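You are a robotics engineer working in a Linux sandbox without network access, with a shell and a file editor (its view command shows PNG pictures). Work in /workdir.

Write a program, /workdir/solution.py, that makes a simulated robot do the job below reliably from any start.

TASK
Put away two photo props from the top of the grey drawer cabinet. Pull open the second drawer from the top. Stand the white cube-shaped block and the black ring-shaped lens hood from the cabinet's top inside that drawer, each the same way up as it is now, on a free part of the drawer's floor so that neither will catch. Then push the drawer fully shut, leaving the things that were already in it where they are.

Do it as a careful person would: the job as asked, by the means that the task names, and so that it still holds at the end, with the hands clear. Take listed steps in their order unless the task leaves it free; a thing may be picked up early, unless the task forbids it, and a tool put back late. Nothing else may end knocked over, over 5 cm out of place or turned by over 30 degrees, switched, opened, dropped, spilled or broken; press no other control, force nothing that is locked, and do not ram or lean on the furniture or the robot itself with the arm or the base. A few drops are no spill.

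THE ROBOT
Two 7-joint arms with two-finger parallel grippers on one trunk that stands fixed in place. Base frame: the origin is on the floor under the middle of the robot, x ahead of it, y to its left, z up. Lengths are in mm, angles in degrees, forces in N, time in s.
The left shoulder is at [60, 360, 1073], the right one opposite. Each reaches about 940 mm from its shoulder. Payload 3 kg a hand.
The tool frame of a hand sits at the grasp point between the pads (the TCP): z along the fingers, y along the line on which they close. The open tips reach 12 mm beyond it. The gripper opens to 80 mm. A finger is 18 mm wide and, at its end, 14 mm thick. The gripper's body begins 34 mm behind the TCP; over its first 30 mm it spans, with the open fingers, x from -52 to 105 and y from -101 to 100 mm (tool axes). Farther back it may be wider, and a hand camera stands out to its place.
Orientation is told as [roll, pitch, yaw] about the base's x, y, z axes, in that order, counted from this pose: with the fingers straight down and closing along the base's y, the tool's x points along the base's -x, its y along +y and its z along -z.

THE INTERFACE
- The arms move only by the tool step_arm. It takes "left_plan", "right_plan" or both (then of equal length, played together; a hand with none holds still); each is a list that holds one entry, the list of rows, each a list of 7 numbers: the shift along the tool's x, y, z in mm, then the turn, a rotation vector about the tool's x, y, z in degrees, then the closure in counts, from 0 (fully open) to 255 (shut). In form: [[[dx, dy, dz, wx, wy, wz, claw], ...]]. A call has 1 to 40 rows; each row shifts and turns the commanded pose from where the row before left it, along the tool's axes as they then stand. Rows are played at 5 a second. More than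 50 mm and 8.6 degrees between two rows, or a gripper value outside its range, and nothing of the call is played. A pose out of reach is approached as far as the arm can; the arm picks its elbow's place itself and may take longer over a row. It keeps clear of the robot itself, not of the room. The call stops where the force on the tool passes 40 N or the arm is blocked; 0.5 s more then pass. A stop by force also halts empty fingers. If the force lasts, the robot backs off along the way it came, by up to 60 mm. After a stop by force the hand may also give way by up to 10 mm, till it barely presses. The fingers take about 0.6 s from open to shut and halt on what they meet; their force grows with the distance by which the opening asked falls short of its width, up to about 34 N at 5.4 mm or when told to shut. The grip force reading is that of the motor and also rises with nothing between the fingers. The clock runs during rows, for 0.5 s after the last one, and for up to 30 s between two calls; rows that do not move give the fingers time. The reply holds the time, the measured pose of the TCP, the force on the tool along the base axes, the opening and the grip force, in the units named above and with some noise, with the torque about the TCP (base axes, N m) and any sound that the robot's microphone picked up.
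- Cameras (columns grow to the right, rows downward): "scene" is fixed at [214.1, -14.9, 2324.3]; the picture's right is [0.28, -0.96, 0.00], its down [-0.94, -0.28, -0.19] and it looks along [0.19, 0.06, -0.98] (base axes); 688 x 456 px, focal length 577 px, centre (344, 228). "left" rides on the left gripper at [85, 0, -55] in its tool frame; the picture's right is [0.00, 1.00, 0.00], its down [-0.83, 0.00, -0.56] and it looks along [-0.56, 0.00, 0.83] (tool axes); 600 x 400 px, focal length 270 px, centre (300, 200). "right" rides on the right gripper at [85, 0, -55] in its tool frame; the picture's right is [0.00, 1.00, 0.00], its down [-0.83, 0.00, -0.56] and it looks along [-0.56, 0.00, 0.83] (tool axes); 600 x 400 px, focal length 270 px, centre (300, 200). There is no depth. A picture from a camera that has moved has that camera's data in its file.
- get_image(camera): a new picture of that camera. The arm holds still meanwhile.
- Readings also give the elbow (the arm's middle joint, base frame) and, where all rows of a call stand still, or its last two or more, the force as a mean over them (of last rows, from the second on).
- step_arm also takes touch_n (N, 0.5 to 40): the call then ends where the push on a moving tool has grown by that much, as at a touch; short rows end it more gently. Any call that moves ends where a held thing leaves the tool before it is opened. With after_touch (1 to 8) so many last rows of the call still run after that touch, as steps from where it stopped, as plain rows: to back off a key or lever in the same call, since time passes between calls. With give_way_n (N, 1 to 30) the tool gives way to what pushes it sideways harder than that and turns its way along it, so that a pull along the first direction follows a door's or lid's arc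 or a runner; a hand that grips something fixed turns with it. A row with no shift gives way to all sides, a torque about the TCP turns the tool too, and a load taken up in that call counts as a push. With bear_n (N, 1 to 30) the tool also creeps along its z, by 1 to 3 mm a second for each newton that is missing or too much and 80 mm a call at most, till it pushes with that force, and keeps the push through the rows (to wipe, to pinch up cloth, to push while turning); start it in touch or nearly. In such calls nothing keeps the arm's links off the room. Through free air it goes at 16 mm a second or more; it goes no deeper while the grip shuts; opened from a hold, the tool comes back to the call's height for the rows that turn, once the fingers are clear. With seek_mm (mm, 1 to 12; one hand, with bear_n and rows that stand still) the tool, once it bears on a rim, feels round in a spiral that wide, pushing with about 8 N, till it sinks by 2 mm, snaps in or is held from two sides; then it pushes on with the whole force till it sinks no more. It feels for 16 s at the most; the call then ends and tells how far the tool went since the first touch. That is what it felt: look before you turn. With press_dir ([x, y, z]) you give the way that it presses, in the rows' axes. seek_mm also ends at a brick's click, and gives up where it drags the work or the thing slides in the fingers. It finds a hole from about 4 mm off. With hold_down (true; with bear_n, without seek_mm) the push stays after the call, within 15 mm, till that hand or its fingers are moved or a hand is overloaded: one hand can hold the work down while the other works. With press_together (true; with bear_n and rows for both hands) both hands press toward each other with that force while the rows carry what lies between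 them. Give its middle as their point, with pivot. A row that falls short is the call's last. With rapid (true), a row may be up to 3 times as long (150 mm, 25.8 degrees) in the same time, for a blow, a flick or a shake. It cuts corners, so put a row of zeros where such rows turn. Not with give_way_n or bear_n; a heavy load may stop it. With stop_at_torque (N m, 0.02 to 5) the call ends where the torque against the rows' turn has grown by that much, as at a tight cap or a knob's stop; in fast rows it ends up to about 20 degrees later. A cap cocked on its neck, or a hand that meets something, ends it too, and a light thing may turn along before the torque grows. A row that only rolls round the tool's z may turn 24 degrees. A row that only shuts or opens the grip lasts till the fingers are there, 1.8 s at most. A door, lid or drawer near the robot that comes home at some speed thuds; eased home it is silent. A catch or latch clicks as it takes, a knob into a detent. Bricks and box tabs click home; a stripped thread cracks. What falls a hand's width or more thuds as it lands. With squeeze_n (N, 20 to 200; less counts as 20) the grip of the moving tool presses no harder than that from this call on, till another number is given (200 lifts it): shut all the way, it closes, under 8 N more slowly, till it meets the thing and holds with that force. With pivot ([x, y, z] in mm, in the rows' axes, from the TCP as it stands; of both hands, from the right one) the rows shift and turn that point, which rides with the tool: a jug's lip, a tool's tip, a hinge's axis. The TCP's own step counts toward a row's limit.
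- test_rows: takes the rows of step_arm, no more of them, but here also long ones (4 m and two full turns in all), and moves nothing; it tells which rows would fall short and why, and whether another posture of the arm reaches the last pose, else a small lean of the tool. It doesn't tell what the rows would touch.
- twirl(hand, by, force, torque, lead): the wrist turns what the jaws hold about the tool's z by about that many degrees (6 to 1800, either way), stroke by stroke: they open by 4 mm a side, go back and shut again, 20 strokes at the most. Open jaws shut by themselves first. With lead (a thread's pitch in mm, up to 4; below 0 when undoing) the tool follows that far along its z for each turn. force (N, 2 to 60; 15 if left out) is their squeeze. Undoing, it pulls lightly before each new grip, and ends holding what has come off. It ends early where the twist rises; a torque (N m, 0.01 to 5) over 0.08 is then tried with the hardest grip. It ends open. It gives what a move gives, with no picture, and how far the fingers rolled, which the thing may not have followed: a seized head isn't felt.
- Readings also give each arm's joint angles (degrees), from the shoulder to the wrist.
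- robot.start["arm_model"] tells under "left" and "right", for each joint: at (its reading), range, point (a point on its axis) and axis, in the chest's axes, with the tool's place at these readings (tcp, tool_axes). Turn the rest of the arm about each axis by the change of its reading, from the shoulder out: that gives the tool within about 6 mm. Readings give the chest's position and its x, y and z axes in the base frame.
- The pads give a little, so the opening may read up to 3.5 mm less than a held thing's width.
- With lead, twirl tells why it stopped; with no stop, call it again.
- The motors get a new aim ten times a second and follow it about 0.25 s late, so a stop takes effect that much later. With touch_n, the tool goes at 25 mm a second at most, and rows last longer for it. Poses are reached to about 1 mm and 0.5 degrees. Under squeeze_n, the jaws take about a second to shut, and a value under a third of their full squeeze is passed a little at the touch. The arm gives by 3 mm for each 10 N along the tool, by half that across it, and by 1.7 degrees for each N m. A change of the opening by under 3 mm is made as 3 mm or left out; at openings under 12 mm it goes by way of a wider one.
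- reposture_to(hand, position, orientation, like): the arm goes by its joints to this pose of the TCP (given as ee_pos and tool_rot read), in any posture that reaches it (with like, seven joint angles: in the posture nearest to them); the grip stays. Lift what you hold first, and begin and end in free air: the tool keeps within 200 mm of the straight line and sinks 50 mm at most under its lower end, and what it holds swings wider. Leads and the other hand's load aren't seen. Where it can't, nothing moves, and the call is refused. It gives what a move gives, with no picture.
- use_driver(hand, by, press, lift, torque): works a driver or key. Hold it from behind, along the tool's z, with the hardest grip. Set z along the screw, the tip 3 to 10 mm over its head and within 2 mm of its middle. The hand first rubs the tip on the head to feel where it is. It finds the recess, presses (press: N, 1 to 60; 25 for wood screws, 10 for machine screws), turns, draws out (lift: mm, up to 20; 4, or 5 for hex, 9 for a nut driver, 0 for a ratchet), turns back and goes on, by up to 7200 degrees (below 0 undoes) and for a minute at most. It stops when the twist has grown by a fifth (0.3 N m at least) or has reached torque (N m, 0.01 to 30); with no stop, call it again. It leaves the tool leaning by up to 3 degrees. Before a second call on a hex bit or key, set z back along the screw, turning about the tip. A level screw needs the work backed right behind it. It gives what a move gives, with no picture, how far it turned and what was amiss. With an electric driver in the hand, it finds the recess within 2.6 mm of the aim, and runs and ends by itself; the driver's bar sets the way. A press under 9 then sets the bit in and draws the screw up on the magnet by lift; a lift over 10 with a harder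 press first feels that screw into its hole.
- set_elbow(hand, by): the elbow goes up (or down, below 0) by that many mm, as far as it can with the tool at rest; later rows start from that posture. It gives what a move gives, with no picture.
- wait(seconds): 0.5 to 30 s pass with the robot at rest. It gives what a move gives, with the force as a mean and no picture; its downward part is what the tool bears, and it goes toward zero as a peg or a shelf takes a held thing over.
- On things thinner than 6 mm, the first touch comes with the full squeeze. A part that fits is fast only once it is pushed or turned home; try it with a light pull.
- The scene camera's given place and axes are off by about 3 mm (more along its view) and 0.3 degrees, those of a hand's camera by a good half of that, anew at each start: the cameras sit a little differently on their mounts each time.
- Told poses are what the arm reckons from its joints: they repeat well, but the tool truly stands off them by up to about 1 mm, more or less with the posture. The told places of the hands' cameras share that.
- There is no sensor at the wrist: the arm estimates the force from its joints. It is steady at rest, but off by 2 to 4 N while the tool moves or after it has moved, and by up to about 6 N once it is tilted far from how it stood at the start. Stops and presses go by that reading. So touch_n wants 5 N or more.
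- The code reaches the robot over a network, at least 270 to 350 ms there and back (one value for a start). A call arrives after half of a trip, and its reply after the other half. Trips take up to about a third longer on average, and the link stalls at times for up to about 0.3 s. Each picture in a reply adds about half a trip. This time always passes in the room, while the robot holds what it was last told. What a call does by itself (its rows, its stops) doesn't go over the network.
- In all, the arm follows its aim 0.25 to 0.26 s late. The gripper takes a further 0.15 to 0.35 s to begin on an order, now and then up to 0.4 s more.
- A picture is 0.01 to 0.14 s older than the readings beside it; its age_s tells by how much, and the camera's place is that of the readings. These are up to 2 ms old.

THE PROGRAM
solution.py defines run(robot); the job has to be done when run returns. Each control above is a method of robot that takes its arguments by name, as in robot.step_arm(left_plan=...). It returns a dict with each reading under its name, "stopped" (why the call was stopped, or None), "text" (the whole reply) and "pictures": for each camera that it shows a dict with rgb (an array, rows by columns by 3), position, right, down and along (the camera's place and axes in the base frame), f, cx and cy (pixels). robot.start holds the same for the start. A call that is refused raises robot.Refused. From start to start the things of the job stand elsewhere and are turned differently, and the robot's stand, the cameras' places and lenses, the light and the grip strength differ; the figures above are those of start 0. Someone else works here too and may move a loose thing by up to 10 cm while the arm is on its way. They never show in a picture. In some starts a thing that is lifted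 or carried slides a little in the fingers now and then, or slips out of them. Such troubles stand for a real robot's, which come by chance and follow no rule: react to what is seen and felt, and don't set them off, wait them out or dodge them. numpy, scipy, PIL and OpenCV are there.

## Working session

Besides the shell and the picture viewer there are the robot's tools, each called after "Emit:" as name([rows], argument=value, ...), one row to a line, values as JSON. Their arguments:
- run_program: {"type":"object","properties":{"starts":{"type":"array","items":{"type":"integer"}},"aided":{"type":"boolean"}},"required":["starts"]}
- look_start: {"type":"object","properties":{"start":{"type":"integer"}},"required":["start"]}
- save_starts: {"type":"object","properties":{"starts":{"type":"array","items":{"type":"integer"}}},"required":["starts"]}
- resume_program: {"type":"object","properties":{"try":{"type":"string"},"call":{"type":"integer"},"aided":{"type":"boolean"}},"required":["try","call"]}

Start 0 reads:
time_s: 0.0
left_ee_pos: [594.5, 285.0, 1194.9]
left_tool_rot: [0.0, 0.0, 0.0]
left_contact_force: [0.0, 0.0, 0.0]
left_wrist_torque: [0.0, 0.0, 0.0]
left_finger_gap: 80.0
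left_finger_force: 0.0
left_joint angles: [4.8, -4.2, 3.0, 105.2, 0.3, 79.0, 7.8]
left_elbow: [118.2, 351.0, 1393.9]
right_ee_pos: [556.0, -101.0, 1145.0]
right_tool_rot: [0.0, 0.0, 0.0]
right_contact_force: [0.0, 0.0, 0.0]
right_wrist_torque: [0.0, 0.0, 0.0]
right_finger_gap: 80.0
right_finger_force: 0.0
right_joint angles: [20.6, -0.3, 7.0, 108.0, 0.0, 72.4, 27.5]
right_elbow: [131.1, -323.1, 1389.0]
chest position: [0.1, 0.0, 1073.0]
chest axes: [[1.0, 0.0, 0.0], [0.0, 1.0, 0.0], [0.0, 0.0, 1.0]]
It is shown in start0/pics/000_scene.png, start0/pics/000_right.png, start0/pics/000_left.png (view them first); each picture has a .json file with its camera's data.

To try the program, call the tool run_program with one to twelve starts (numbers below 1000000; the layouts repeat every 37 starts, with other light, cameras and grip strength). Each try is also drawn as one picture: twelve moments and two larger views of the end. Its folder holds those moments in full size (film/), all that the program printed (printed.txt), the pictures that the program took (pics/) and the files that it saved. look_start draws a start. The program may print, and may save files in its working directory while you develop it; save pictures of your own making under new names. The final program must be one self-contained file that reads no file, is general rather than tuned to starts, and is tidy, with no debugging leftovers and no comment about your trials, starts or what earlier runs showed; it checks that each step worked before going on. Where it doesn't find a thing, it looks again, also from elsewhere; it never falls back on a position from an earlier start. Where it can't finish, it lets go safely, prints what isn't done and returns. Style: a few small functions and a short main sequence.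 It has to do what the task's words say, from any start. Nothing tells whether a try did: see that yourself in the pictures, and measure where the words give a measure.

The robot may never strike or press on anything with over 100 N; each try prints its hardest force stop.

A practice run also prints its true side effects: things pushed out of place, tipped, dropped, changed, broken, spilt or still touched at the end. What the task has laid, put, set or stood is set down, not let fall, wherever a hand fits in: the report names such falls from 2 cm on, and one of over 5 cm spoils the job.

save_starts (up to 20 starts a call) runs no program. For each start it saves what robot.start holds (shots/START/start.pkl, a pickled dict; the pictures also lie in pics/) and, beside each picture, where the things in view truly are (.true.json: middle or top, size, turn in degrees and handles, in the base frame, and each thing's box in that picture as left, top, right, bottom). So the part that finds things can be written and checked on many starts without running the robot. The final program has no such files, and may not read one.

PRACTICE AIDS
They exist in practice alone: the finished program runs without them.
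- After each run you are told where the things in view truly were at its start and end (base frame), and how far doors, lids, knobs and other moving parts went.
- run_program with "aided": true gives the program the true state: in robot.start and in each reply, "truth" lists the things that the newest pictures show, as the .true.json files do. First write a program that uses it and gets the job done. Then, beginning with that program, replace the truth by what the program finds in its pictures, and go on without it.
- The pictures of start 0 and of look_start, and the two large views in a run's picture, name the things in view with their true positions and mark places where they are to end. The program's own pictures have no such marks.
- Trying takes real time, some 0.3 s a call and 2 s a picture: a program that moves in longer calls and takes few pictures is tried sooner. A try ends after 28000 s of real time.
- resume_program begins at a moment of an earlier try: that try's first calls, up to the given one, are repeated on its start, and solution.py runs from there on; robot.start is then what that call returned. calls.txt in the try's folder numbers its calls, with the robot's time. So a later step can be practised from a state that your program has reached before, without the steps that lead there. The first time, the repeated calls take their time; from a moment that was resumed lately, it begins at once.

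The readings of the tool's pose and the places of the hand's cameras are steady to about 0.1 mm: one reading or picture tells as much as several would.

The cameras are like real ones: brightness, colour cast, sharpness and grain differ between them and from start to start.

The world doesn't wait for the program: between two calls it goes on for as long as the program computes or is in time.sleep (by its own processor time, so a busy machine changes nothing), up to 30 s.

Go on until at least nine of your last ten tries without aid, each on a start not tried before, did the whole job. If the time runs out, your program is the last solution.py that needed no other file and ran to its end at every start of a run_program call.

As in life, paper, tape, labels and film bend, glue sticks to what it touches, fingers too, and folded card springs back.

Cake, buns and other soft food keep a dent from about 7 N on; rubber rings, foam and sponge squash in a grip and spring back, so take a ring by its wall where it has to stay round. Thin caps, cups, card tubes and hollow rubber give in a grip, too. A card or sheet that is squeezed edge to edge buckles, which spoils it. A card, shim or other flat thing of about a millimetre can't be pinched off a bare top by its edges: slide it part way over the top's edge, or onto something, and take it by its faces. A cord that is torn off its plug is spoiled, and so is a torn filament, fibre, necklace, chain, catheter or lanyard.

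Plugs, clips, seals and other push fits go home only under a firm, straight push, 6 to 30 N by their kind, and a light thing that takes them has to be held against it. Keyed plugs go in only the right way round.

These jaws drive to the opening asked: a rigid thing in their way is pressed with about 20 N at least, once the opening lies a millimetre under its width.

```bash
cd /workdir; ls -laR . | head -50; cat start0/pics/*.json; nproc; free -g; python3 -V; pip list 2>/dev/null
```

```text
.:
total 16
drwxr-xr-x  4 agent agent 4096 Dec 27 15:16 .
drwxr-xr-x 22 root  root  4096 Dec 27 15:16 ..
drwxr-xr-x  2 agent agent 4096 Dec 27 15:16 pics
drwxr-xr-x  3 agent agent 4096 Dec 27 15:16 start0

./pics:
total 8
drwxr-xr-x 2 agent agent 4096 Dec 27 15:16 .
drwxr-xr-x 4 agent agent 4096 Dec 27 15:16 ..

./start0:
total 12
drwxr-xr-x 3 agent agent 4096 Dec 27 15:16 .
drwxr-xr-x 4 agent agent 4096 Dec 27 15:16 ..
drwxr-xr-x 2 agent agent 4096 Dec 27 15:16 pics

./start0/pics:
total 1100
drwxr-xr-x 2 agent agent   4096 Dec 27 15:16 .
drwxr-xr-x 3 agent agent   4096 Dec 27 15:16 ..
-rw-r--r-- 1 agent agent    195 Jan  1  1970 000_left.json
-rw-r--r-- 1 agent agent 325479 Jan  1  1970 000_left.png
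-rw-r--r-- 1 agent agent    195 Jan  1  1970 000_right.json
-rw-r--r-- 1 agent agent 340771 Jan  1  1970 000_right.png
-rw-r--r-- 1 agent agent    195 Jan  1  1970 000_scene.json
-rw-r--r-- 1 agent agent 430321 Jan  1  1970 000_scene.png
{"position": [509.0, 285.1, 1251.1], "right": [0.0009, 1.0, -0.0008], "down": [0.8261, -0.0003, 0.5635], "along": [0.5635, -0.0011, -0.8261], "f": 269.5, "cx": 300.0, "cy": 200.0, "age_s": 0.025}{"position": [470.1, -100.1, 1199.5], "right": [0.0002, 1.0, -0.0004], "down": [0.8263, 0.0001, 0.5632], "along": [0.5632, -0.0005, -0.8263], "f": 269.5, "cx": 300.0, "cy": 200.0, "age_s": 0.043}{"position": [214.1, -14.9, 2324.3], "right": [0.2829, -0.9592, 0.0], "down": [-0.9409, -0.2775, -0.1944], "along": [0.1864, 0.055, -0.9809], "f": 577.1, "cx": 344.0, "cy": 228.0, "age_s": 0.093}2
               total        used        free      shared  buff/cache   available
Mem:               3           0           3           0           0           3
Swap:              0           0           0
Python 3.13.15
```

View /workdir/start0/pics/000_scene.png

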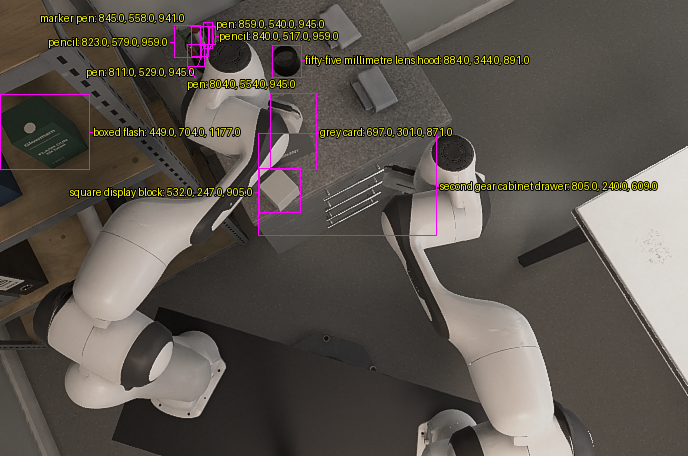

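View /workdir/start0/pics/000_right.png

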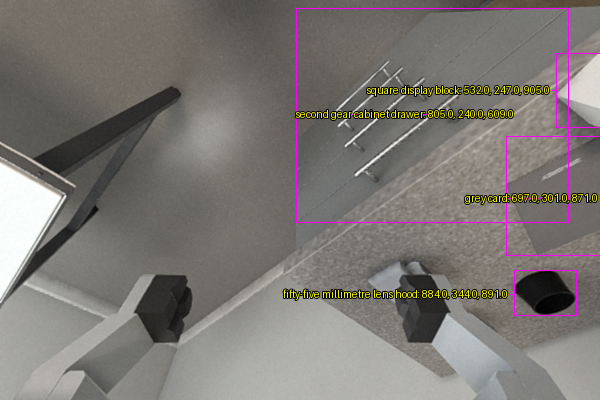

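View /workdir/start0/pics/000_left.png

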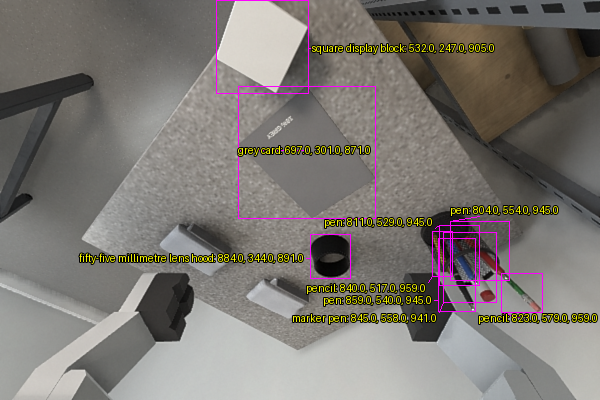

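Emit:
save_starts(starts=[0,1,2,3,4,5,6,7,8,9,10,11,12,13,14,15,16,17,18,19])

```text
shots/0: start.pkl, pics/000_scene.true.json, pics/000_right.true.json, pics/000_left.true.json
shots/1: start.pkl, pics/000_scene.true.json, pics/000_right.true.json, pics/000_left.true.json
shots/2: start.pkl, pics/000_scene.true.json, pics/000_right.true.json, pics/000_left.true.json
shots/3: start.pkl, pics/000_scene.true.json, pics/000_right.true.json, pics/000_left.true.json
shots/4: start.pkl, pics/000_scene.true.json, pics/000_right.true.json, pics/000_left.true.json
shots/5: start.pkl, pics/000_scene.true.json, pics/000_right.true.json, pics/000_left.true.json
shots/6: start.pkl, pics/000_scene.true.json, pics/000_right.true.json, pics/000_left.true.json
shots/7: start.pkl, pics/000_scene.true.json, pics/000_right.true.json, pics/000_left.true.json
shots/8: start.pkl, pics/000_scene.true.json, pics/000_right.true.json, pics/000_left.true.json
shots/9: start.pkl, pics/000_scene.true.json, pics/000_right.true.json, pics/000_left.true.json
shots/10: start.pkl, pics/000_scene.true.json, pics/000_right.true.json, pics/000_left.true.json
shots/11: start.pkl, pics/000_scene.true.json, pics/000_right.true.json, pics/000_left.true.json
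shots/12: start.pkl, pics/000_scene.true.json, pics/000_right.true.json, pics/000_left.true.json
shots/13: start.pkl, pics/000_scene.true.json, pics/000_right.true.json, pics/000_left.true.json
shots/14: start.pkl, pics/000_scene.true.json, pics/000_right.true.json, pics/000_left.true.json
shots/15: start.pkl, pics/000_scene.true.json, pics/000_right.true.json, pics/000_left.true.json
shots/16: start.pkl, pics/000_scene.true.json, pics/000_right.true.json, pics/000_left.true.json
shots/17: start.pkl, pics/000_scene.true.json, pics/000_right.true.json, pics/000_left.true.json
shots/18: start.pkl, pics/000_scene.true.json, pics/000_right.true.json, pics/000_left.true.json
shots/19: start.pkl, pics/000_scene.true.json, pics/000_right.true.json, pics/000_left.true.json
```

```bash
cd /workdir; ls shots/0 shots/0/pics; cat shots/0/pics/000_scene.true.json; echo; python3 -c "
import pickle
s=pickle.load(open('shots/0/start.pkl','rb'))
for k,v in s.items():
    if k=='pictures':
        for c,p in v.items(): print(c,{a:(b if a!='rgb' else b.shape) for a,b in p.items()})
    else: print(k,repr(v))
"; python3 -c "import cv2,scipy,numpy,PIL;print(cv2.__version__,scipy.__version__,numpy.__version__,PIL.__version__)"; python3 -c "import matplotlib"
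```

```text
shots/0:
pics
start.pkl

shots/0/pics:
000_left.json
000_left.png
000_left.true.json
000_right.json
000_right.png
000_right.true.json
000_scene.json
000_scene.png
000_scene.true.json
{"time_s": 0.0, "things": [{"name": "second gear cabinet drawer", "centre": [805.0, 240.0, 609.0], "handles": [[641.0, 76.0, 625.0]], "moves": "slides", "axis": [-0.71, -0.71, 0.0], "now": 0.0, "shut_open": [0.0, 445.0], "box": [258, 133, 436, 235]}, {"name": "square display block", "centre": [532.0, 247.0, 905.0], "size": [70.0, 70.0, 70.0], "yaw": -119.0, "tilt": 0, "foot_top_z": [870.0, 940.0], "box": [259, 168, 300, 212]}, {"name": "fifty-five millimetre lens hood", "centre": [884.0, 344.0, 891.0], "size": [77.0, 73.0, 42.0], "yaw": 177.0, "tilt": 0, "foot_top_z": [870.0, 912.0], "box": [272, 45, 301, 77]}, {"name": "grey card", "centre": [697.0, 301.0, 871.0], "size": [130.0, 180.0, 2.0], "yaw": -51.0, "tilt": 0, "foot_top_z": [870.0, 872.0], "box": [270, 93, 316, 169]}, {"name": "pen", "centre": [811.0, 529.0, 945.0], "size": [142.0, 12.0, 10.0], "yaw": 46.0, "tilt": 96, "foot_top_z": [873.0, 1016.0], "box": [201, 44, 207, 56]}, {"name": "pencil", "centre": [840.0, 517.0, 959.0], "size": [172.0, 8.0, 8.0], "yaw": 105.0, "tilt": 96, "foot_top_z": [873.0, 1045.0], "box": [209, 26, 215, 44]}, {"name": "pen", "centre": [804.0, 554.0, 945.0], "size": [142.0, 12.0, 10.0], "yaw": -16.0, "tilt": 83, "foot_top_z": [873.0, 1016.0], "box": [187, 44, 204, 66]}, {"name": "pencil", "centre": [823.0, 579.0, 959.0], "size": [172.0, 8.0, 8.0], "yaw": -74.0, "tilt": 83, "foot_top_z": [873.0, 1045.0], "box": [174, 25, 200, 57]}, {"name": "pen", "centre": [859.0, 540.0, 945.0], "size": [142.0, 12.0, 10.0], "yaw": 163.0, "tilt": 91, "foot_top_z": [873.0, 1016.0], "box": [203, 22, 212, 48]}, {"name":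 "boxed flash", "centre": [449.0, 704.0, 1177.0], "size": [90.0, 70.0, 160.0], "yaw": -42.0, "tilt": 0, "foot_top_z": [1097.0, 1257.0], "box": [0, 94, 89, 169]}, {"name": "marker pen", "centre": [845.0, 558.0, 941.0], "size": [135.0, 20.0, 18.0], "yaw": -28.0, "tilt": 90, "foot_top_z": [874.0, 1009.0], "box": [191, 26, 208, 56]}]}
stopped None
text 'time_s: 0.0\nleft_ee_pos: [594.5, 285.0, 1194.9]\nleft_tool_rot: [0.0, 0.0, 0.0]\nleft_contact_force: [0.0, 0.0, 0.0]\nleft_wrist_torque: [0.0, 0.0, 0.0]\nleft_finger_gap: 80.0\nleft_finger_force: 0.0\nleft_joint angles: [4.8, -4.2, 3.0, 105.2, 0.3, 79.0, 7.8]\nleft_elbow: [118.2, 351.0, 1393.9]\nright_ee_pos: [556.0, -101.0, 1145.0]\nright_tool_rot: [0.0, 0.0, 0.0]\nright_contact_force: [0.0, 0.0, 0.0]\nright_wrist_torque: [0.0, 0.0, 0.0]\nright_finger_gap: 80.0\nright_finger_force: 0.0\nright_joint angles: [20.6, -0.3, 7.0, 108.0, 0.0, 72.4, 27.5]\nright_elbow: [131.1, -323.1, 1389.0]\nchest position: [0.1, 0.0, 1073.0]\nchest axes: [[1.0, 0.0, 0.0], [0.0, 1.0, 0.0], [0.0, 0.0, 1.0]]'
time_s 0.0
left_ee_pos [594.5, 285.0, 1194.9]
left_tool_rot [0.0, 0.0, 0.0]
left_contact_force [0.0, 0.0, 0.0]
left_wrist_torque [0.0, 0.0, 0.0]
left_finger_gap 80.0
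left_finger_force 0.0
left_joint angles [4.8, -4.2, 3.0, 105.2, 0.3, 79.0, 7.8]
left_elbow [118.2, 351.0, 1393.9]
right_ee_pos [556.0, -101.0, 1145.0]
right_tool_rot [0.0, 0.0, 0.0]
right_contact_force [0.0, 0.0, 0.0]
right_wrist_torque [0.0, 0.0, 0.0]
right_finger_gap 80.0
right_finger_force 0.0
right_joint angles [20.6, -0.3, 7.0, 108.0, 0.0, 72.4, 27.5]
right_elbow [131.1, -323.1, 1389.0]
chest position [0.1, 0.0, 1073.0]
chest axes [[1.0, 0.0, 0.0], [0.0, 1.0, 0.0], [0.0, 0.0, 1.0]]
scene {'position': array([ 214.1,  -14.9, 2324.3]), 'right': array([ 0.2829, -0.9592,  0.    ]), 'down': array([-0.9409, -0.2775, -0.1944]), 'along': array([ 0.1864,  0.055 , -0.9809]), 'f': 577.1, 'cx': 344.0, 'cy': 228.0, 'age_s': 0.093, 'rgb': (456, 688, 3)}
right {'position': array([ 470.1, -100.1, 1199.5]), 'right': array([ 2.e-04,  1.e+00, -4.e-04]), 'down': array([8.263e-01, 1.000e-04, 5.632e-01]), 'along': array([ 5.632e-01, -5.000e-04, -8.263e-01]), 'f': 269.5, 'cx': 300.0, 'cy': 200.0, 'age_s': 0.043, 'rgb': (400, 600, 3)}
left {'position': array([ 509. ,  285.1, 1251.1]), 'right': array([ 9.e-04,  1.e+00, -8.e-04]), 'down': array([ 8.261e-01, -3.000e-04,  5.635e-01]), 'along': array([ 0.5635, -0.0011, -0.8261]), 'f': 269.5, 'cx': 300.0, 'cy': 200.0, 'age_s': 0.025, 'rgb': (400, 600, 3)}
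arm_model {'left': {'at': [4.84, -4.22, 3.03, 105.19, 0.26, 79.01, 7.76], 'range': [[-164.0, 164.0], [-99.0, 99.0], [-164.0, 164.0], [6.0, 174.0], [-164.0, 164.0], [-33.0, 179.0], [-209.0, 119.0]], 'point': [[60.0, 360.0, 0.0], [60.0, 360.0, 0.0], [36.8, 362.0, 315.1], [118.3, 350.7, 321.2], [507.3, 297.0, 329.1], [507.3, 297.0, 329.1], [594.5, 285.0, 222.2]], 'axis': [[0.0, 0.0, -1.0], [0.0843, 0.9964, 0.0], [0.0734, -0.0062, -0.9973], [0.1367, 0.9906, 0.0039], [-0.9726, 0.1335, 0.1903], [0.1359, 0.9907, -0.0005], [-0.0003, 0.0005, 1.0]], 'slides': [False, False, False, False, False, False, False], 'tcp': [594.5, 284.9, 122.2], 'tool_axes': [[-1.0, 0.0009, -0.0003], [0.0009, 1.0, -0.0005], [0.0003, -0.0005, -1.0]]}, 'right': {'at': [20.58, -0.35, 6.97, 107.96, 0.05, 72.4, 27.53], 'range': [[-164.0, 164.0], [-99.0, 99.0], [-164.0, 164.0], [6.0, 174.0], [-164.0, 164.0], [-33.0, 179.0], [-209.0, 119.0]], 'point': [[60.0, -360.0, 0.0], [60.0, -360.0, 0.0], [58.2, -360.7, 316.0], [131.3, -322.5, 316.5], [478.0, -141.7, 279.0], [478.0, -141.7, 279.0], [556.0, -101.0, 171.9]], 'axis': [[0.0, 0.0, 1.0], [-0.3516, 0.9362, 0.0], [-0.0057, -0.0021, 1.0], [-0.4625, 0.8866, -0.0007], [0.8452, 0.4406, -0.3025], [-0.4623, 0.8867, 0.0], [-0.0001, 0.0, -1.0]], 'slides': [False, False, False, False, False, False, False], 'tcp': [556.0, -101.0, 71.9], 'tool_axes': [[-1.0, -0.0001, 0.0001], [-0.0001, 1.0, 0.0], [-0.0001, 0.0, -1.0]]}}
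4.12.0 1.16.1 2.3.5 12.3.0Traceback (most recent call last):
  File "<string>", line 1, in <module>
    import matplotlib
ModuleNotFoundError: No module named 'matplotlib'
```

Emit:
save_starts(starts=[20,21,22,23,24,25])

```text
shots/20: start.pkl, pics/000_scene.true.json, pics/000_right.true.json, pics/000_left.true.json
shots/21: start.pkl, pics/000_scene.true.json, pics/000_right.true.json, pics/000_left.true.json
shots/22: start.pkl, pics/000_scene.true.json, pics/000_right.true.json, pics/000_left.true.json
shots/23: start.pkl, pics/000_scene.true.json, pics/000_right.true.json, pics/000_left.true.json
shots/24: start.pkl, pics/000_scene.true.json, pics/000_right.true.json, pics/000_left.true.json
shots/25: start.pkl, pics/000_scene.true.json, pics/000_right.true.json, pics/000_left.true.json
```

```bash
cd /workdir; mkdir -p dev; cat > dev/summ.py <<'E'
import json,pickle,sys,glob,numpy as np
for s in range(26):
    try: st=pickle.load(open(f'shots/{s}/start.pkl','rb'))
    except: continue
    T={}
    for c in ['scene','left','right']:
        for t in json.load(open(f'shots/{s}/pics/000_{c}.true.json'))['things']:
            T.setdefault(t['name'],t)
    print('==',s,'L',st['left_ee_pos'],st['left_tool_rot'],'R',st['right_ee_pos'],st['right_tool_rot'],'chest',st['chest position'],'cam',st['pictures']['scene']['position'],st['pictures']['scene']['f'],st['pictures']['left']['f'])
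    oth=[]
    for n,t in T.items():
        if 'drawer' in n: print('   ',n,t['centre'],t.get('handles'),t.get('axis'),t.get('shut_open'))
        elif 'block' in n or 'hood' in n: print('   ',n,t['centre'],t['size'],t['yaw'],t['tilt'],t['foot_top_z'])
        else: oth.append(n)
    print('      ',oth)
E
python3 dev/summ.py
```

```text
== 0 L [594.5, 285.0, 1194.9] [0.0, 0.0, 0.0] R [556.0, -101.0, 1145.0] [0.0, 0.0, 0.0] chest [0.1, 0.0, 1073.0] cam [ 214.1  -14.9 2324.3] 577.1 269.5
    second gear cabinet drawer [805.0, 240.0, 609.0] [[641.0, 76.0, 625.0]] [-0.71, -0.71, 0.0] [0.0, 445.0]
    square display block [532.0, 247.0, 905.0] [70.0, 70.0, 70.0] -119.0 0 [870.0, 940.0]
    fifty-five millimetre lens hood [884.0, 344.0, 891.0] [77.0, 73.0, 42.0] 177.0 0 [870.0, 912.0]
       ['grey card', 'pen', 'pencil', 'boxed flash', 'marker pen']
== 1 L [481.8, 292.7, 1157.8] [0.0, -0.1, 0.0] R [652.0, -147.2, 1195.6] [0.0, 0.0, 0.0] chest [0.1, 0.0, 1073.1] cam [ 157.4  -46.8 2308.1] 519.5 269.5
    second gear cabinet drawer [805.0, 311.0, 609.0] [[641.0, 146.0, 625.0]] [-0.71, -0.71, 0.0] [0.0, 445.0]
    square display block [807.0, 62.0, 905.0] [70.0, 70.0, 70.0] 151.0 0 [870.0, 940.0]
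    fifty-five millimetre lens hood [942.0, 457.0, 891.0] [77.0, 73.0, 42.0] 9.0 0 [870.0, 912.0]
       ['grey card']
== 2 L [431.9, 308.4, 1091.6] [0.0, 0.1, 0.0] R [614.0, -182.0, 1165.5] [0.0, 0.0, 0.0] chest [-0.0, 0.2, 1072.8] cam [ 535.6   62.2 2015.8] 626.4 269.5
    second gear cabinet drawer [805.0, 311.0, 609.0] [[641.0, 146.0, 625.0]] [-0.71, -0.71, 0.0] [0.0, 445.0]
    square display block [734.0, 222.0, 905.0] [70.0, 70.0, 70.0] 8.0 0 [870.0, 940.0]
    fifty-five millimetre lens hood [848.0, 340.0, 891.0] [77.0, 73.0, 42.0] 1.0 0 [870.0, 912.0]
       ['grey card']
== 3 L [592.4, 366.2, 1163.2] [0.0, 0.0, 0.0] R [596.2, -208.3, 1116.4] [0.0, 0.0, 0.1] chest [-0.1, -0.0, 1073.1] cam [ 272.2  145.2 2290.5] 626.4 269.5
    second gear cabinet drawer [911.0, 275.0, 609.0] [[747.0, 111.0, 625.0]] [-0.71, -0.71, 0.0] [0.0, 445.0]
    square display block [867.0, 51.0, 905.0] [70.0, 70.0, 70.0] -150.0 0 [870.0, 940.0]
    fifty-five millimetre lens hood [897.0, 239.0, 891.0] [77.0, 73.0, 42.0] -163.0 0 [870.0, 912.0]
       ['grey card', 'boxed flash', 'pen', 'pencil']
== 4 L [524.7, 270.7, 1098.8] [0.0, 0.0, 0.0] R [596.5, -187.9, 1111.6] [0.0, 0.0, 0.1] chest [0.1, 0.1, 1072.9] cam [ 418.3  -33.2 1983.9] 470.2 269.5
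    second gear cabinet drawer [841.0, 275.0, 609.0] [[677.0, 111.0, 625.0]] [-0.71, -0.71, 0.0] [0.0, 445.0]
    square display block [620.0, 238.0, 905.0] [70.0, 70.0, 70.0] 73.0 0 [870.0, 940.0]
    fifty-five millimetre lens hood [764.0, 91.0, 891.0] [77.0, 73.0, 42.0] -82.0 0 [870.0, 912.0]
       ['grey card']
== 5 L [494.9, 260.8, 1187.8] [0.0, 0.0, 0.0] R [551.3, -202.9, 1150.9] [0.0, 0.0, 0.1] chest [0.1, 0.2, 1073.1] cam [ 414.4   95.8 1995.6] 626.4 269.5
    second gear cabinet drawer [841.0, 204.0, 609.0] [[677.0, 40.0, 625.0]] [-0.71, -0.71, 0.0] [0.0, 445.0]
    square display block [680.0, 98.0, 905.0] [70.0, 70.0, 70.0] 14.0 0 [870.0, 940.0]
    fifty-five millimetre lens hood [887.0, 322.0, 891.0] [77.0, 73.0, 42.0] -29.0 0 [870.0, 912.0]
       ['grey card']
== 6 L [519.1, 396.7, 1163.8] [0.0, -0.1, 0.1] R [552.5, -73.5, 1179.2] [0.1, 0.0, 0.0] chest [0.2, -0.0, 1073.0] cam [ 380.5  241.5 1998.3] 605.6 269.5
    second gear cabinet drawer [805.0, 310.0, 609.0] [[641.0, 146.0, 625.0]] [-0.71, -0.71, 0.0] [0.0, 445.0]
    square display block [592.0, 269.0, 905.0] [70.0, 70.0, 70.0] 38.0 0 [870.0, 940.0]
    fifty-five millimetre lens hood [950.0, 431.0, 891.0] [77.0, 73.0, 42.0] 166.0 0 [870.0, 912.0]
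       ['grey card', 'pen', 'pencil']
== 7 L [440.5, 311.1, 1100.9] [0.0, 0.0, 0.0] R [679.3, -91.0, 1130.1] [0.0, 0.0, 0.0] chest [0.1, -0.1, 1072.9] cam [ 339.9  195.9 1982.9] 489.1 269.5
    second gear cabinet drawer [841.0, 346.0, 609.0] [[677.0, 182.0, 625.0]] [-0.71, -0.71, 0.0] [0.0, 445.0]
    square display block [897.0, 358.0, 905.0] [70.0, 70.0, 70.0] -127.0 0 [870.0, 940.0]
    fifty-five millimetre lens hood [821.0, 520.0, 891.0] [77.0, 73.0, 42.0] 48.0 0 [870.0, 912.0]
       ['grey card', 'short spare divider']
== 8 L [428.0, 301.6, 1187.0] [0.0, 0.0, 0.0] R [621.0, -144.8, 1192.2] [0.0, 0.0, 0.0] chest [0.0, 0.2, 1072.9] cam [ 381.8  142.1 1998.1] 535.5 269.5
    second gear cabinet drawer [841.0, 275.0, 609.0] [[677.0, 111.0, 625.0]] [-0.71, -0.71, 0.0] [0.0, 445.0]
    square display block [660.0, 197.0, 905.0] [70.0, 70.0, 70.0] -73.0 0 [870.0, 940.0]
    fifty-five millimetre lens hood [931.0, 439.0, 891.0] [77.0, 73.0, 42.0] 78.0 0 [870.0, 912.0]
       ['grey card', 'boxed flash']
== 9 L [575.5, 342.1, 1154.2] [0.0, 0.0, 0.0] R [546.5, -112.5, 1126.5] [0.0, 0.0, -0.1] chest [-0.1, -0.1, 1072.9] cam [ 183.5  227.6 2305.6] 626.4 269.5
    second gear cabinet drawer [805.0, 310.0, 609.0] [[641.0, 146.0, 625.0]] [-0.71, -0.71, 0.0] [0.0, 445.0]
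    square display block [776.0, 247.0, 905.0] [70.0, 70.0, 70.0] -122.0 0 [870.0, 940.0]
    fifty-five millimetre lens hood [861.0, 431.0, 891.0] [77.0, 73.0, 42.0] 122.0 0 [870.0, 912.0]
       ['grey card', 'pen', 'pencil', 'short spare divider', 'marker pen', 'pen pot']
== 10 L [526.3, 276.1, 1126.7] [0.0, 0.2, 0.2] R [666.1, -163.4, 1090.7] [0.0, 0.0, 0.0] chest [0.1, 0.1, 1073.1] cam [ 625.3 -118.1 2000.1] 626.4 269.5
    second gear cabinet drawer [841.0, 275.0, 609.0] [[677.0, 111.0, 625.0]] [-0.71, -0.71, 0.0] [0.0, 445.0]
    square display block [802.0, 48.0, 905.0] [70.0, 70.0, 70.0] 146.0 0 [870.0, 940.0]
    fifty-five millimetre lens hood [835.0, 463.0, 891.0] [77.0, 73.0, 42.0] -38.0 0 [870.0, 912.0]
       ['grey card', 'short spare divider']
== 11 L [541.4, 298.6, 1116.4] [0.0, 0.0, 0.1] R [576.5, -229.7, 1157.0] [0.0, 0.0, 0.0] chest [0.1, -0.0, 1073.0] cam [ 411.3  -81.1 2347.2] 626.4 269.5
    second gear cabinet drawer [805.0, 240.0, 609.0] [[641.0, 76.0, 625.0]] [-0.71, -0.71, 0.0] [0.0, 445.0]
    square display block [597.0, 192.0, 905.0] [70.0, 70.0, 70.0] 123.0 0 [870.0, 940.0]
    fifty-five millimetre lens hood [854.0, 277.0, 891.0] [77.0, 73.0, 42.0] 45.0 0 [870.0, 912.0]
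       ['grey card', 'pencil', 'pen', 'pen pot']
== 12 L [491.0, 375.5, 1194.3] [0.0, 0.0, 0.0] R [606.5, -214.6, 1156.4] [0.0, 0.0, 0.0] chest [-0.0, 0.1, 1072.9] cam [ 363.6 -160.4 1963.7] 384.2 269.5
    second gear cabinet drawer [841.0, 275.0, 609.0] [[677.0, 111.0, 625.0]] [-0.71, -0.71, 0.0] [0.0, 445.0]
    square display block [726.0, 145.0, 905.0] [70.0, 70.0, 70.0] -85.0 0 [870.0, 940.0]
    fifty-five millimetre lens hood [963.0, 463.0, 891.0] [77.0, 73.0, 42.0] 55.0 0 [870.0, 912.0]
       ['boxed flash', 'grey card']
== 13 L [565.2, 377.3, 1173.9] [0.0, 0.0, -0.1] R [571.5, -220.4, 1183.1] [0.0, 0.1, 0.1] chest [0.1, -0.1, 1073.0] cam [ 385.5 -146.5 1982.6] 417.1 269.5
    second gear cabinet drawer [805.0, 310.0, 609.0] [[641.0, 146.0, 625.0]] [-0.71, -0.71, 0.0] [0.0, 445.0]
    square display block [923.0, 54.0, 905.0] [70.0, 70.0, 70.0] -119.0 0 [870.0, 940.0]
    fifty-five millimetre lens hood [751.0, 238.0, 891.0] [77.0, 73.0, 42.0] 71.0 0 [870.0, 912.0]
       ['grey card', 'pen', 'pencil', 'boxed flash', 'marker pen', 'pen pot']
== 14 L [528.5, 284.5, 1161.5] [0.0, 0.0, 0.0] R [600.3, -164.5, 1150.6] [0.0, 0.0, 0.0] chest [0.1, 0.1, 1072.8] cam [ 567.5  -18.7 2012.6] 626.4 269.5
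    second gear cabinet drawer [805.0, 240.0, 609.0] [[641.0, 76.0, 625.0]] [-0.71, -0.71, 0.0] [0.0, 445.0]
    square display block [848.0, -43.0, 905.0] [70.0, 70.0, 70.0] -127.0 0 [870.0, 940.0]
    fifty-five millimetre lens hood [929.0, 359.0, 891.0] [77.0, 73.0, 42.0] 28.0 0 [870.0, 912.0]
       ['grey card', 'pen', 'pencil']
== 15 L [544.1, 295.7, 1102.2] [0.0, -0.1, -0.1] R [527.8, -178.8, 1131.7] [0.1, 0.1, -0.1] chest [-0.1, 0.1, 1072.9] cam [ 601.9 -372.  1919.9] 626.4 269.5
    second gear cabinet drawer [805.0, 240.0, 609.0] [[641.0, 76.0, 625.0]] [-0.71, -0.71, 0.0] [0.0, 445.0]
    square display block [535.0, 247.0, 905.0] [70.0, 70.0, 70.0] 24.0 0 [870.0, 940.0]
    fifty-five millimetre lens hood [809.0, 429.0, 891.0] [77.0, 73.0, 42.0] 150.0 0 [870.0, 912.0]
    top gear cabinet drawer [805.0, 240.0, 744.0] [[641.0, 76.0, 761.0]] [-0.71, -0.71, 0.0] [0.0, 445.0]
       ['grey card', 'pen', 'pencil', 'pen pot', 'marker pen', 'short spare divider']
== 16 L [507.6, 271.0, 1139.0] [0.0, 0.0, 0.0] R [534.9, -235.3, 1109.4] [0.0, 0.0, 0.0] chest [-0.0, 0.1, 1072.9] cam [ 270.9   -5.4 2301.6] 626.4 269.5
    second gear cabinet drawer [876.0, 240.0, 609.0] [[712.0, 76.0, 625.0]] [-0.71, -0.71, 0.0] [0.0, 445.0]
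    square display block [647.0, 227.0, 905.0] [70.0, 70.0, 70.0] -41.0 0 [870.0, 940.0]
    fifty-five millimetre lens hood [864.0, 218.0, 891.0] [77.0, 73.0, 42.0] 52.0 0 [870.0, 912.0]
       ['grey card', 'boxed flash']
== 17 L [445.2, 427.1, 1136.6] [0.0, 0.1, 0.0] R [537.6, -61.6, 1157.2] [0.0, 0.0, 0.0] chest [0.0, 0.1, 1073.0] cam [ 196.6  116.4 2299.2] 626.4 269.5
    second gear cabinet drawer [841.0, 346.0, 609.0] [[677.0, 182.0, 625.0]] [-0.71, -0.71, 0.0] [0.0, 445.0]
    square display block [734.0, 232.0, 905.0] [70.0, 70.0, 70.0] -35.0 0 [870.0, 940.0]
    fifty-five millimetre lens hood [812.0, 525.0, 891.0] [77.0, 73.0, 42.0] -135.0 0 [870.0, 912.0]
       ['boxed flash', 'grey card']
== 18 L [607.3, 290.4, 1181.0] [0.0, 0.0, 0.0] R [571.4, -140.8, 1106.0] [0.0, 0.0, 0.0] chest [0.0, 0.0, 1072.9] cam [ 318.6   94.6 1971.8] 552.2 269.5
    second gear cabinet drawer [841.0, 275.0, 609.0] [[677.0, 111.0, 625.0]] [-0.71, -0.71, 0.0] [0.0, 445.0]
    square display block [853.0, 19.0, 905.0] [70.0, 70.0, 70.0] -23.0 0 [870.0, 940.0]
    fifty-five millimetre lens hood [851.0, 226.0, 891.0] [77.0, 73.0, 42.0] -47.0 0 [870.0, 912.0]
       ['grey card', 'pen', 'pencil']
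== 19 L [436.2, 293.0, 1160.4] [0.0, 0.0, 0.0] R [532.5, -126.8, 1094.2] [0.0, 0.0, 0.0] chest [-0.1, -0.0, 1073.1] cam [ 548.1   41.4 2001.5] 459.3 269.5
    second gear cabinet drawer [876.0, 311.0, 609.0] [[712.0, 147.0, 625.0]] [-0.71, -0.71, 0.0] [0.0, 445.0]
    square display block [780.0, 202.0, 905.0] [70.0, 70.0, 70.0] -119.0 0 [870.0, 940.0]
    fifty-five millimetre lens hood [934.0, 330.0, 891.0] [77.0, 73.0, 42.0] -78.0 0 [870.0, 912.0]
       ['grey card']
== 20 L [463.5, 311.5, 1168.0] [0.0, -0.1, 0.0] R [659.0, -229.2, 1098.3] [0.0, 0.0, 0.0] chest [-0.1, -0.0, 1073.0] cam [ 265.  -259.5 1926.2] 581.0 269.5
    second gear cabinet drawer [770.0, 275.0, 609.0] [[606.0, 111.0, 625.0]] [-0.71, -0.71, 0.0] [0.0, 445.0]
    square display block [667.0, 142.0, 905.0] [70.0, 70.0, 70.0] -30.0 0 [870.0, 940.0]
    fifty-five millimetre lens hood [810.0, 320.0, 891.0] [77.0, 73.0, 42.0] -46.0 0 [870.0, 912.0]
       ['grey card']
== 21 L [475.8, 261.4, 1090.0] [0.0, 0.0, 0.0] R [539.7, -180.9, 1163.5] [-0.3, 0.1, 0.0] chest [-0.0, -0.3, 1072.9] cam [ 231.2  -94.8 1949.4] 385.9 269.5
    second gear cabinet drawer [770.0, 275.0, 609.0] [[606.0, 111.0, 625.0]] [-0.71, -0.71, 0.0] [0.0, 445.0]
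    square display block [771.0, 43.0, 905.0] [70.0, 70.0, 70.0] 47.0 0 [870.0, 940.0]
    fifty-five millimetre lens hood [933.0, 401.0, 891.0] [77.0, 73.0, 42.0] -123.0 0 [870.0, 912.0]
       ['grey card', 'short spare divider', 'pen']
== 22 L [524.3, 343.4, 1106.0] [0.0, 0.0, 0.0] R [578.7, -108.3, 1190.7] [0.0, 0.0, 0.0] chest [0.3, -0.2, 1072.9] cam [ 627.1   31.3 2030.1] 626.4 269.5
    second gear cabinet drawer [841.0, 346.0, 609.0] [[677.0, 182.0, 625.0]] [-0.71, -0.71, 0.0] [0.0, 445.0]
    square display block [747.0, 169.0, 905.0] [70.0, 70.0, 70.0] -42.0 0 [870.0, 940.0]
    fifty-five millimetre lens hood [936.0, 432.0, 891.0] [77.0, 73.0, 42.0] -69.0 0 [870.0, 912.0]
       ['grey card']
== 23 L [562.7, 246.6, 1126.7] [0.0, 0.0, 0.0] R [556.6, -160.8, 1197.6] [0.0, 0.0, 0.0] chest [0.1, 0.1, 1072.9] cam [ 230.2 -112.5 1956.5] 473.2 269.5
    second gear cabinet drawer [805.0, 240.0, 609.0] [[641.0, 76.0, 625.0]] [-0.71, -0.71, 0.0] [0.0, 445.0]
    square display block [617.0, 162.0, 905.0] [70.0, 70.0, 70.0] 166.0 0 [870.0, 940.0]
    fifty-five millimetre lens hood [794.0, 213.0, 891.0] [77.0, 73.0, 42.0] -18.0 0 [870.0, 912.0]
       ['grey card', 'pen', 'pencil', 'short spare divider']
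== 24 L [530.7, 281.1, 1096.2] [0.0, 0.0, 0.1] R [639.9, -232.7, 1132.3] [0.0, 0.0, -0.1] chest [-0.0, 0.0, 1072.9] cam [ 335.7  -25.8 1967.7] 454.4 269.5
    second gear cabinet drawer [841.0, 275.0, 609.0] [[677.0, 111.0, 625.0]] [-0.71, -0.71, 0.0] [0.0, 445.0]
    square display block [620.0, 258.0, 905.0] [70.0, 70.0, 70.0] -132.0 0 [870.0, 940.0]
    fifty-five millimetre lens hood [829.0, 251.0, 891.0] [77.0, 73.0, 42.0] -92.0 0 [870.0, 912.0]
       ['grey card']
== 25 L [556.1, 386.6, 1117.4] [0.0, -0.1, 0.1] R [656.7, -96.5, 1125.8] [0.1, 0.0, 0.0] chest [-0.2, -0.1, 1072.9] cam [  90.8 -123.1 2273.2] 517.1 269.5
    second gear cabinet drawer [770.0, 346.0, 609.0] [[606.0, 182.0, 625.0]] [-0.71, -0.71, 0.0] [0.0, 445.0]
    square display block [914.0, 132.0, 905.0] [70.0, 70.0, 70.0] -71.0 0 [870.0, 940.0]
    fifty-five millimetre lens hood [894.0, 497.0, 891.0] [77.0, 73.0, 42.0] -87.0 0 [870.0, 912.0]
    top gear cabinet drawer [770.0, 346.0, 744.0] [[606.0, 182.0, 761.0]] [-0.71, -0.71, 0.0] [0.0, 445.0]
       ['grey card', 'pen', 'pencil', 'marker pen', 'pen pot', 'short spare divider']
```

```bash
cd /workdir; cat > dev/mont.py <<'E'
import pickle,sys,numpy as np,cv2
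def mont(starts,cam,out,cols=3):
    ims=[]
    for s in starts:
        st=pickle.load(open(f'shots/{s}/start.pkl','rb'))
        im=st['pictures'][cam]['rgb'][:,:,::-1].copy()
        cv2.putText(im,str(s),(5,20),0,0.7,(0,255,255),2)
        ims.append(im)
    while len(ims)%cols: ims.append(np.zeros_like(ims[0]))
    cv2.imwrite(out,np.vstack([np.hstack(ims[i:i+cols]) for i in range(0,len(ims),cols)]))
mont(range(0,9),'scene','dev/m_scene.png')
mont(range(0,9),'left','dev/m_left.png')
mont(range(0,9),'right','dev/m_right.png')
E
python3 dev/mont.py
```

```text
(no output)
```

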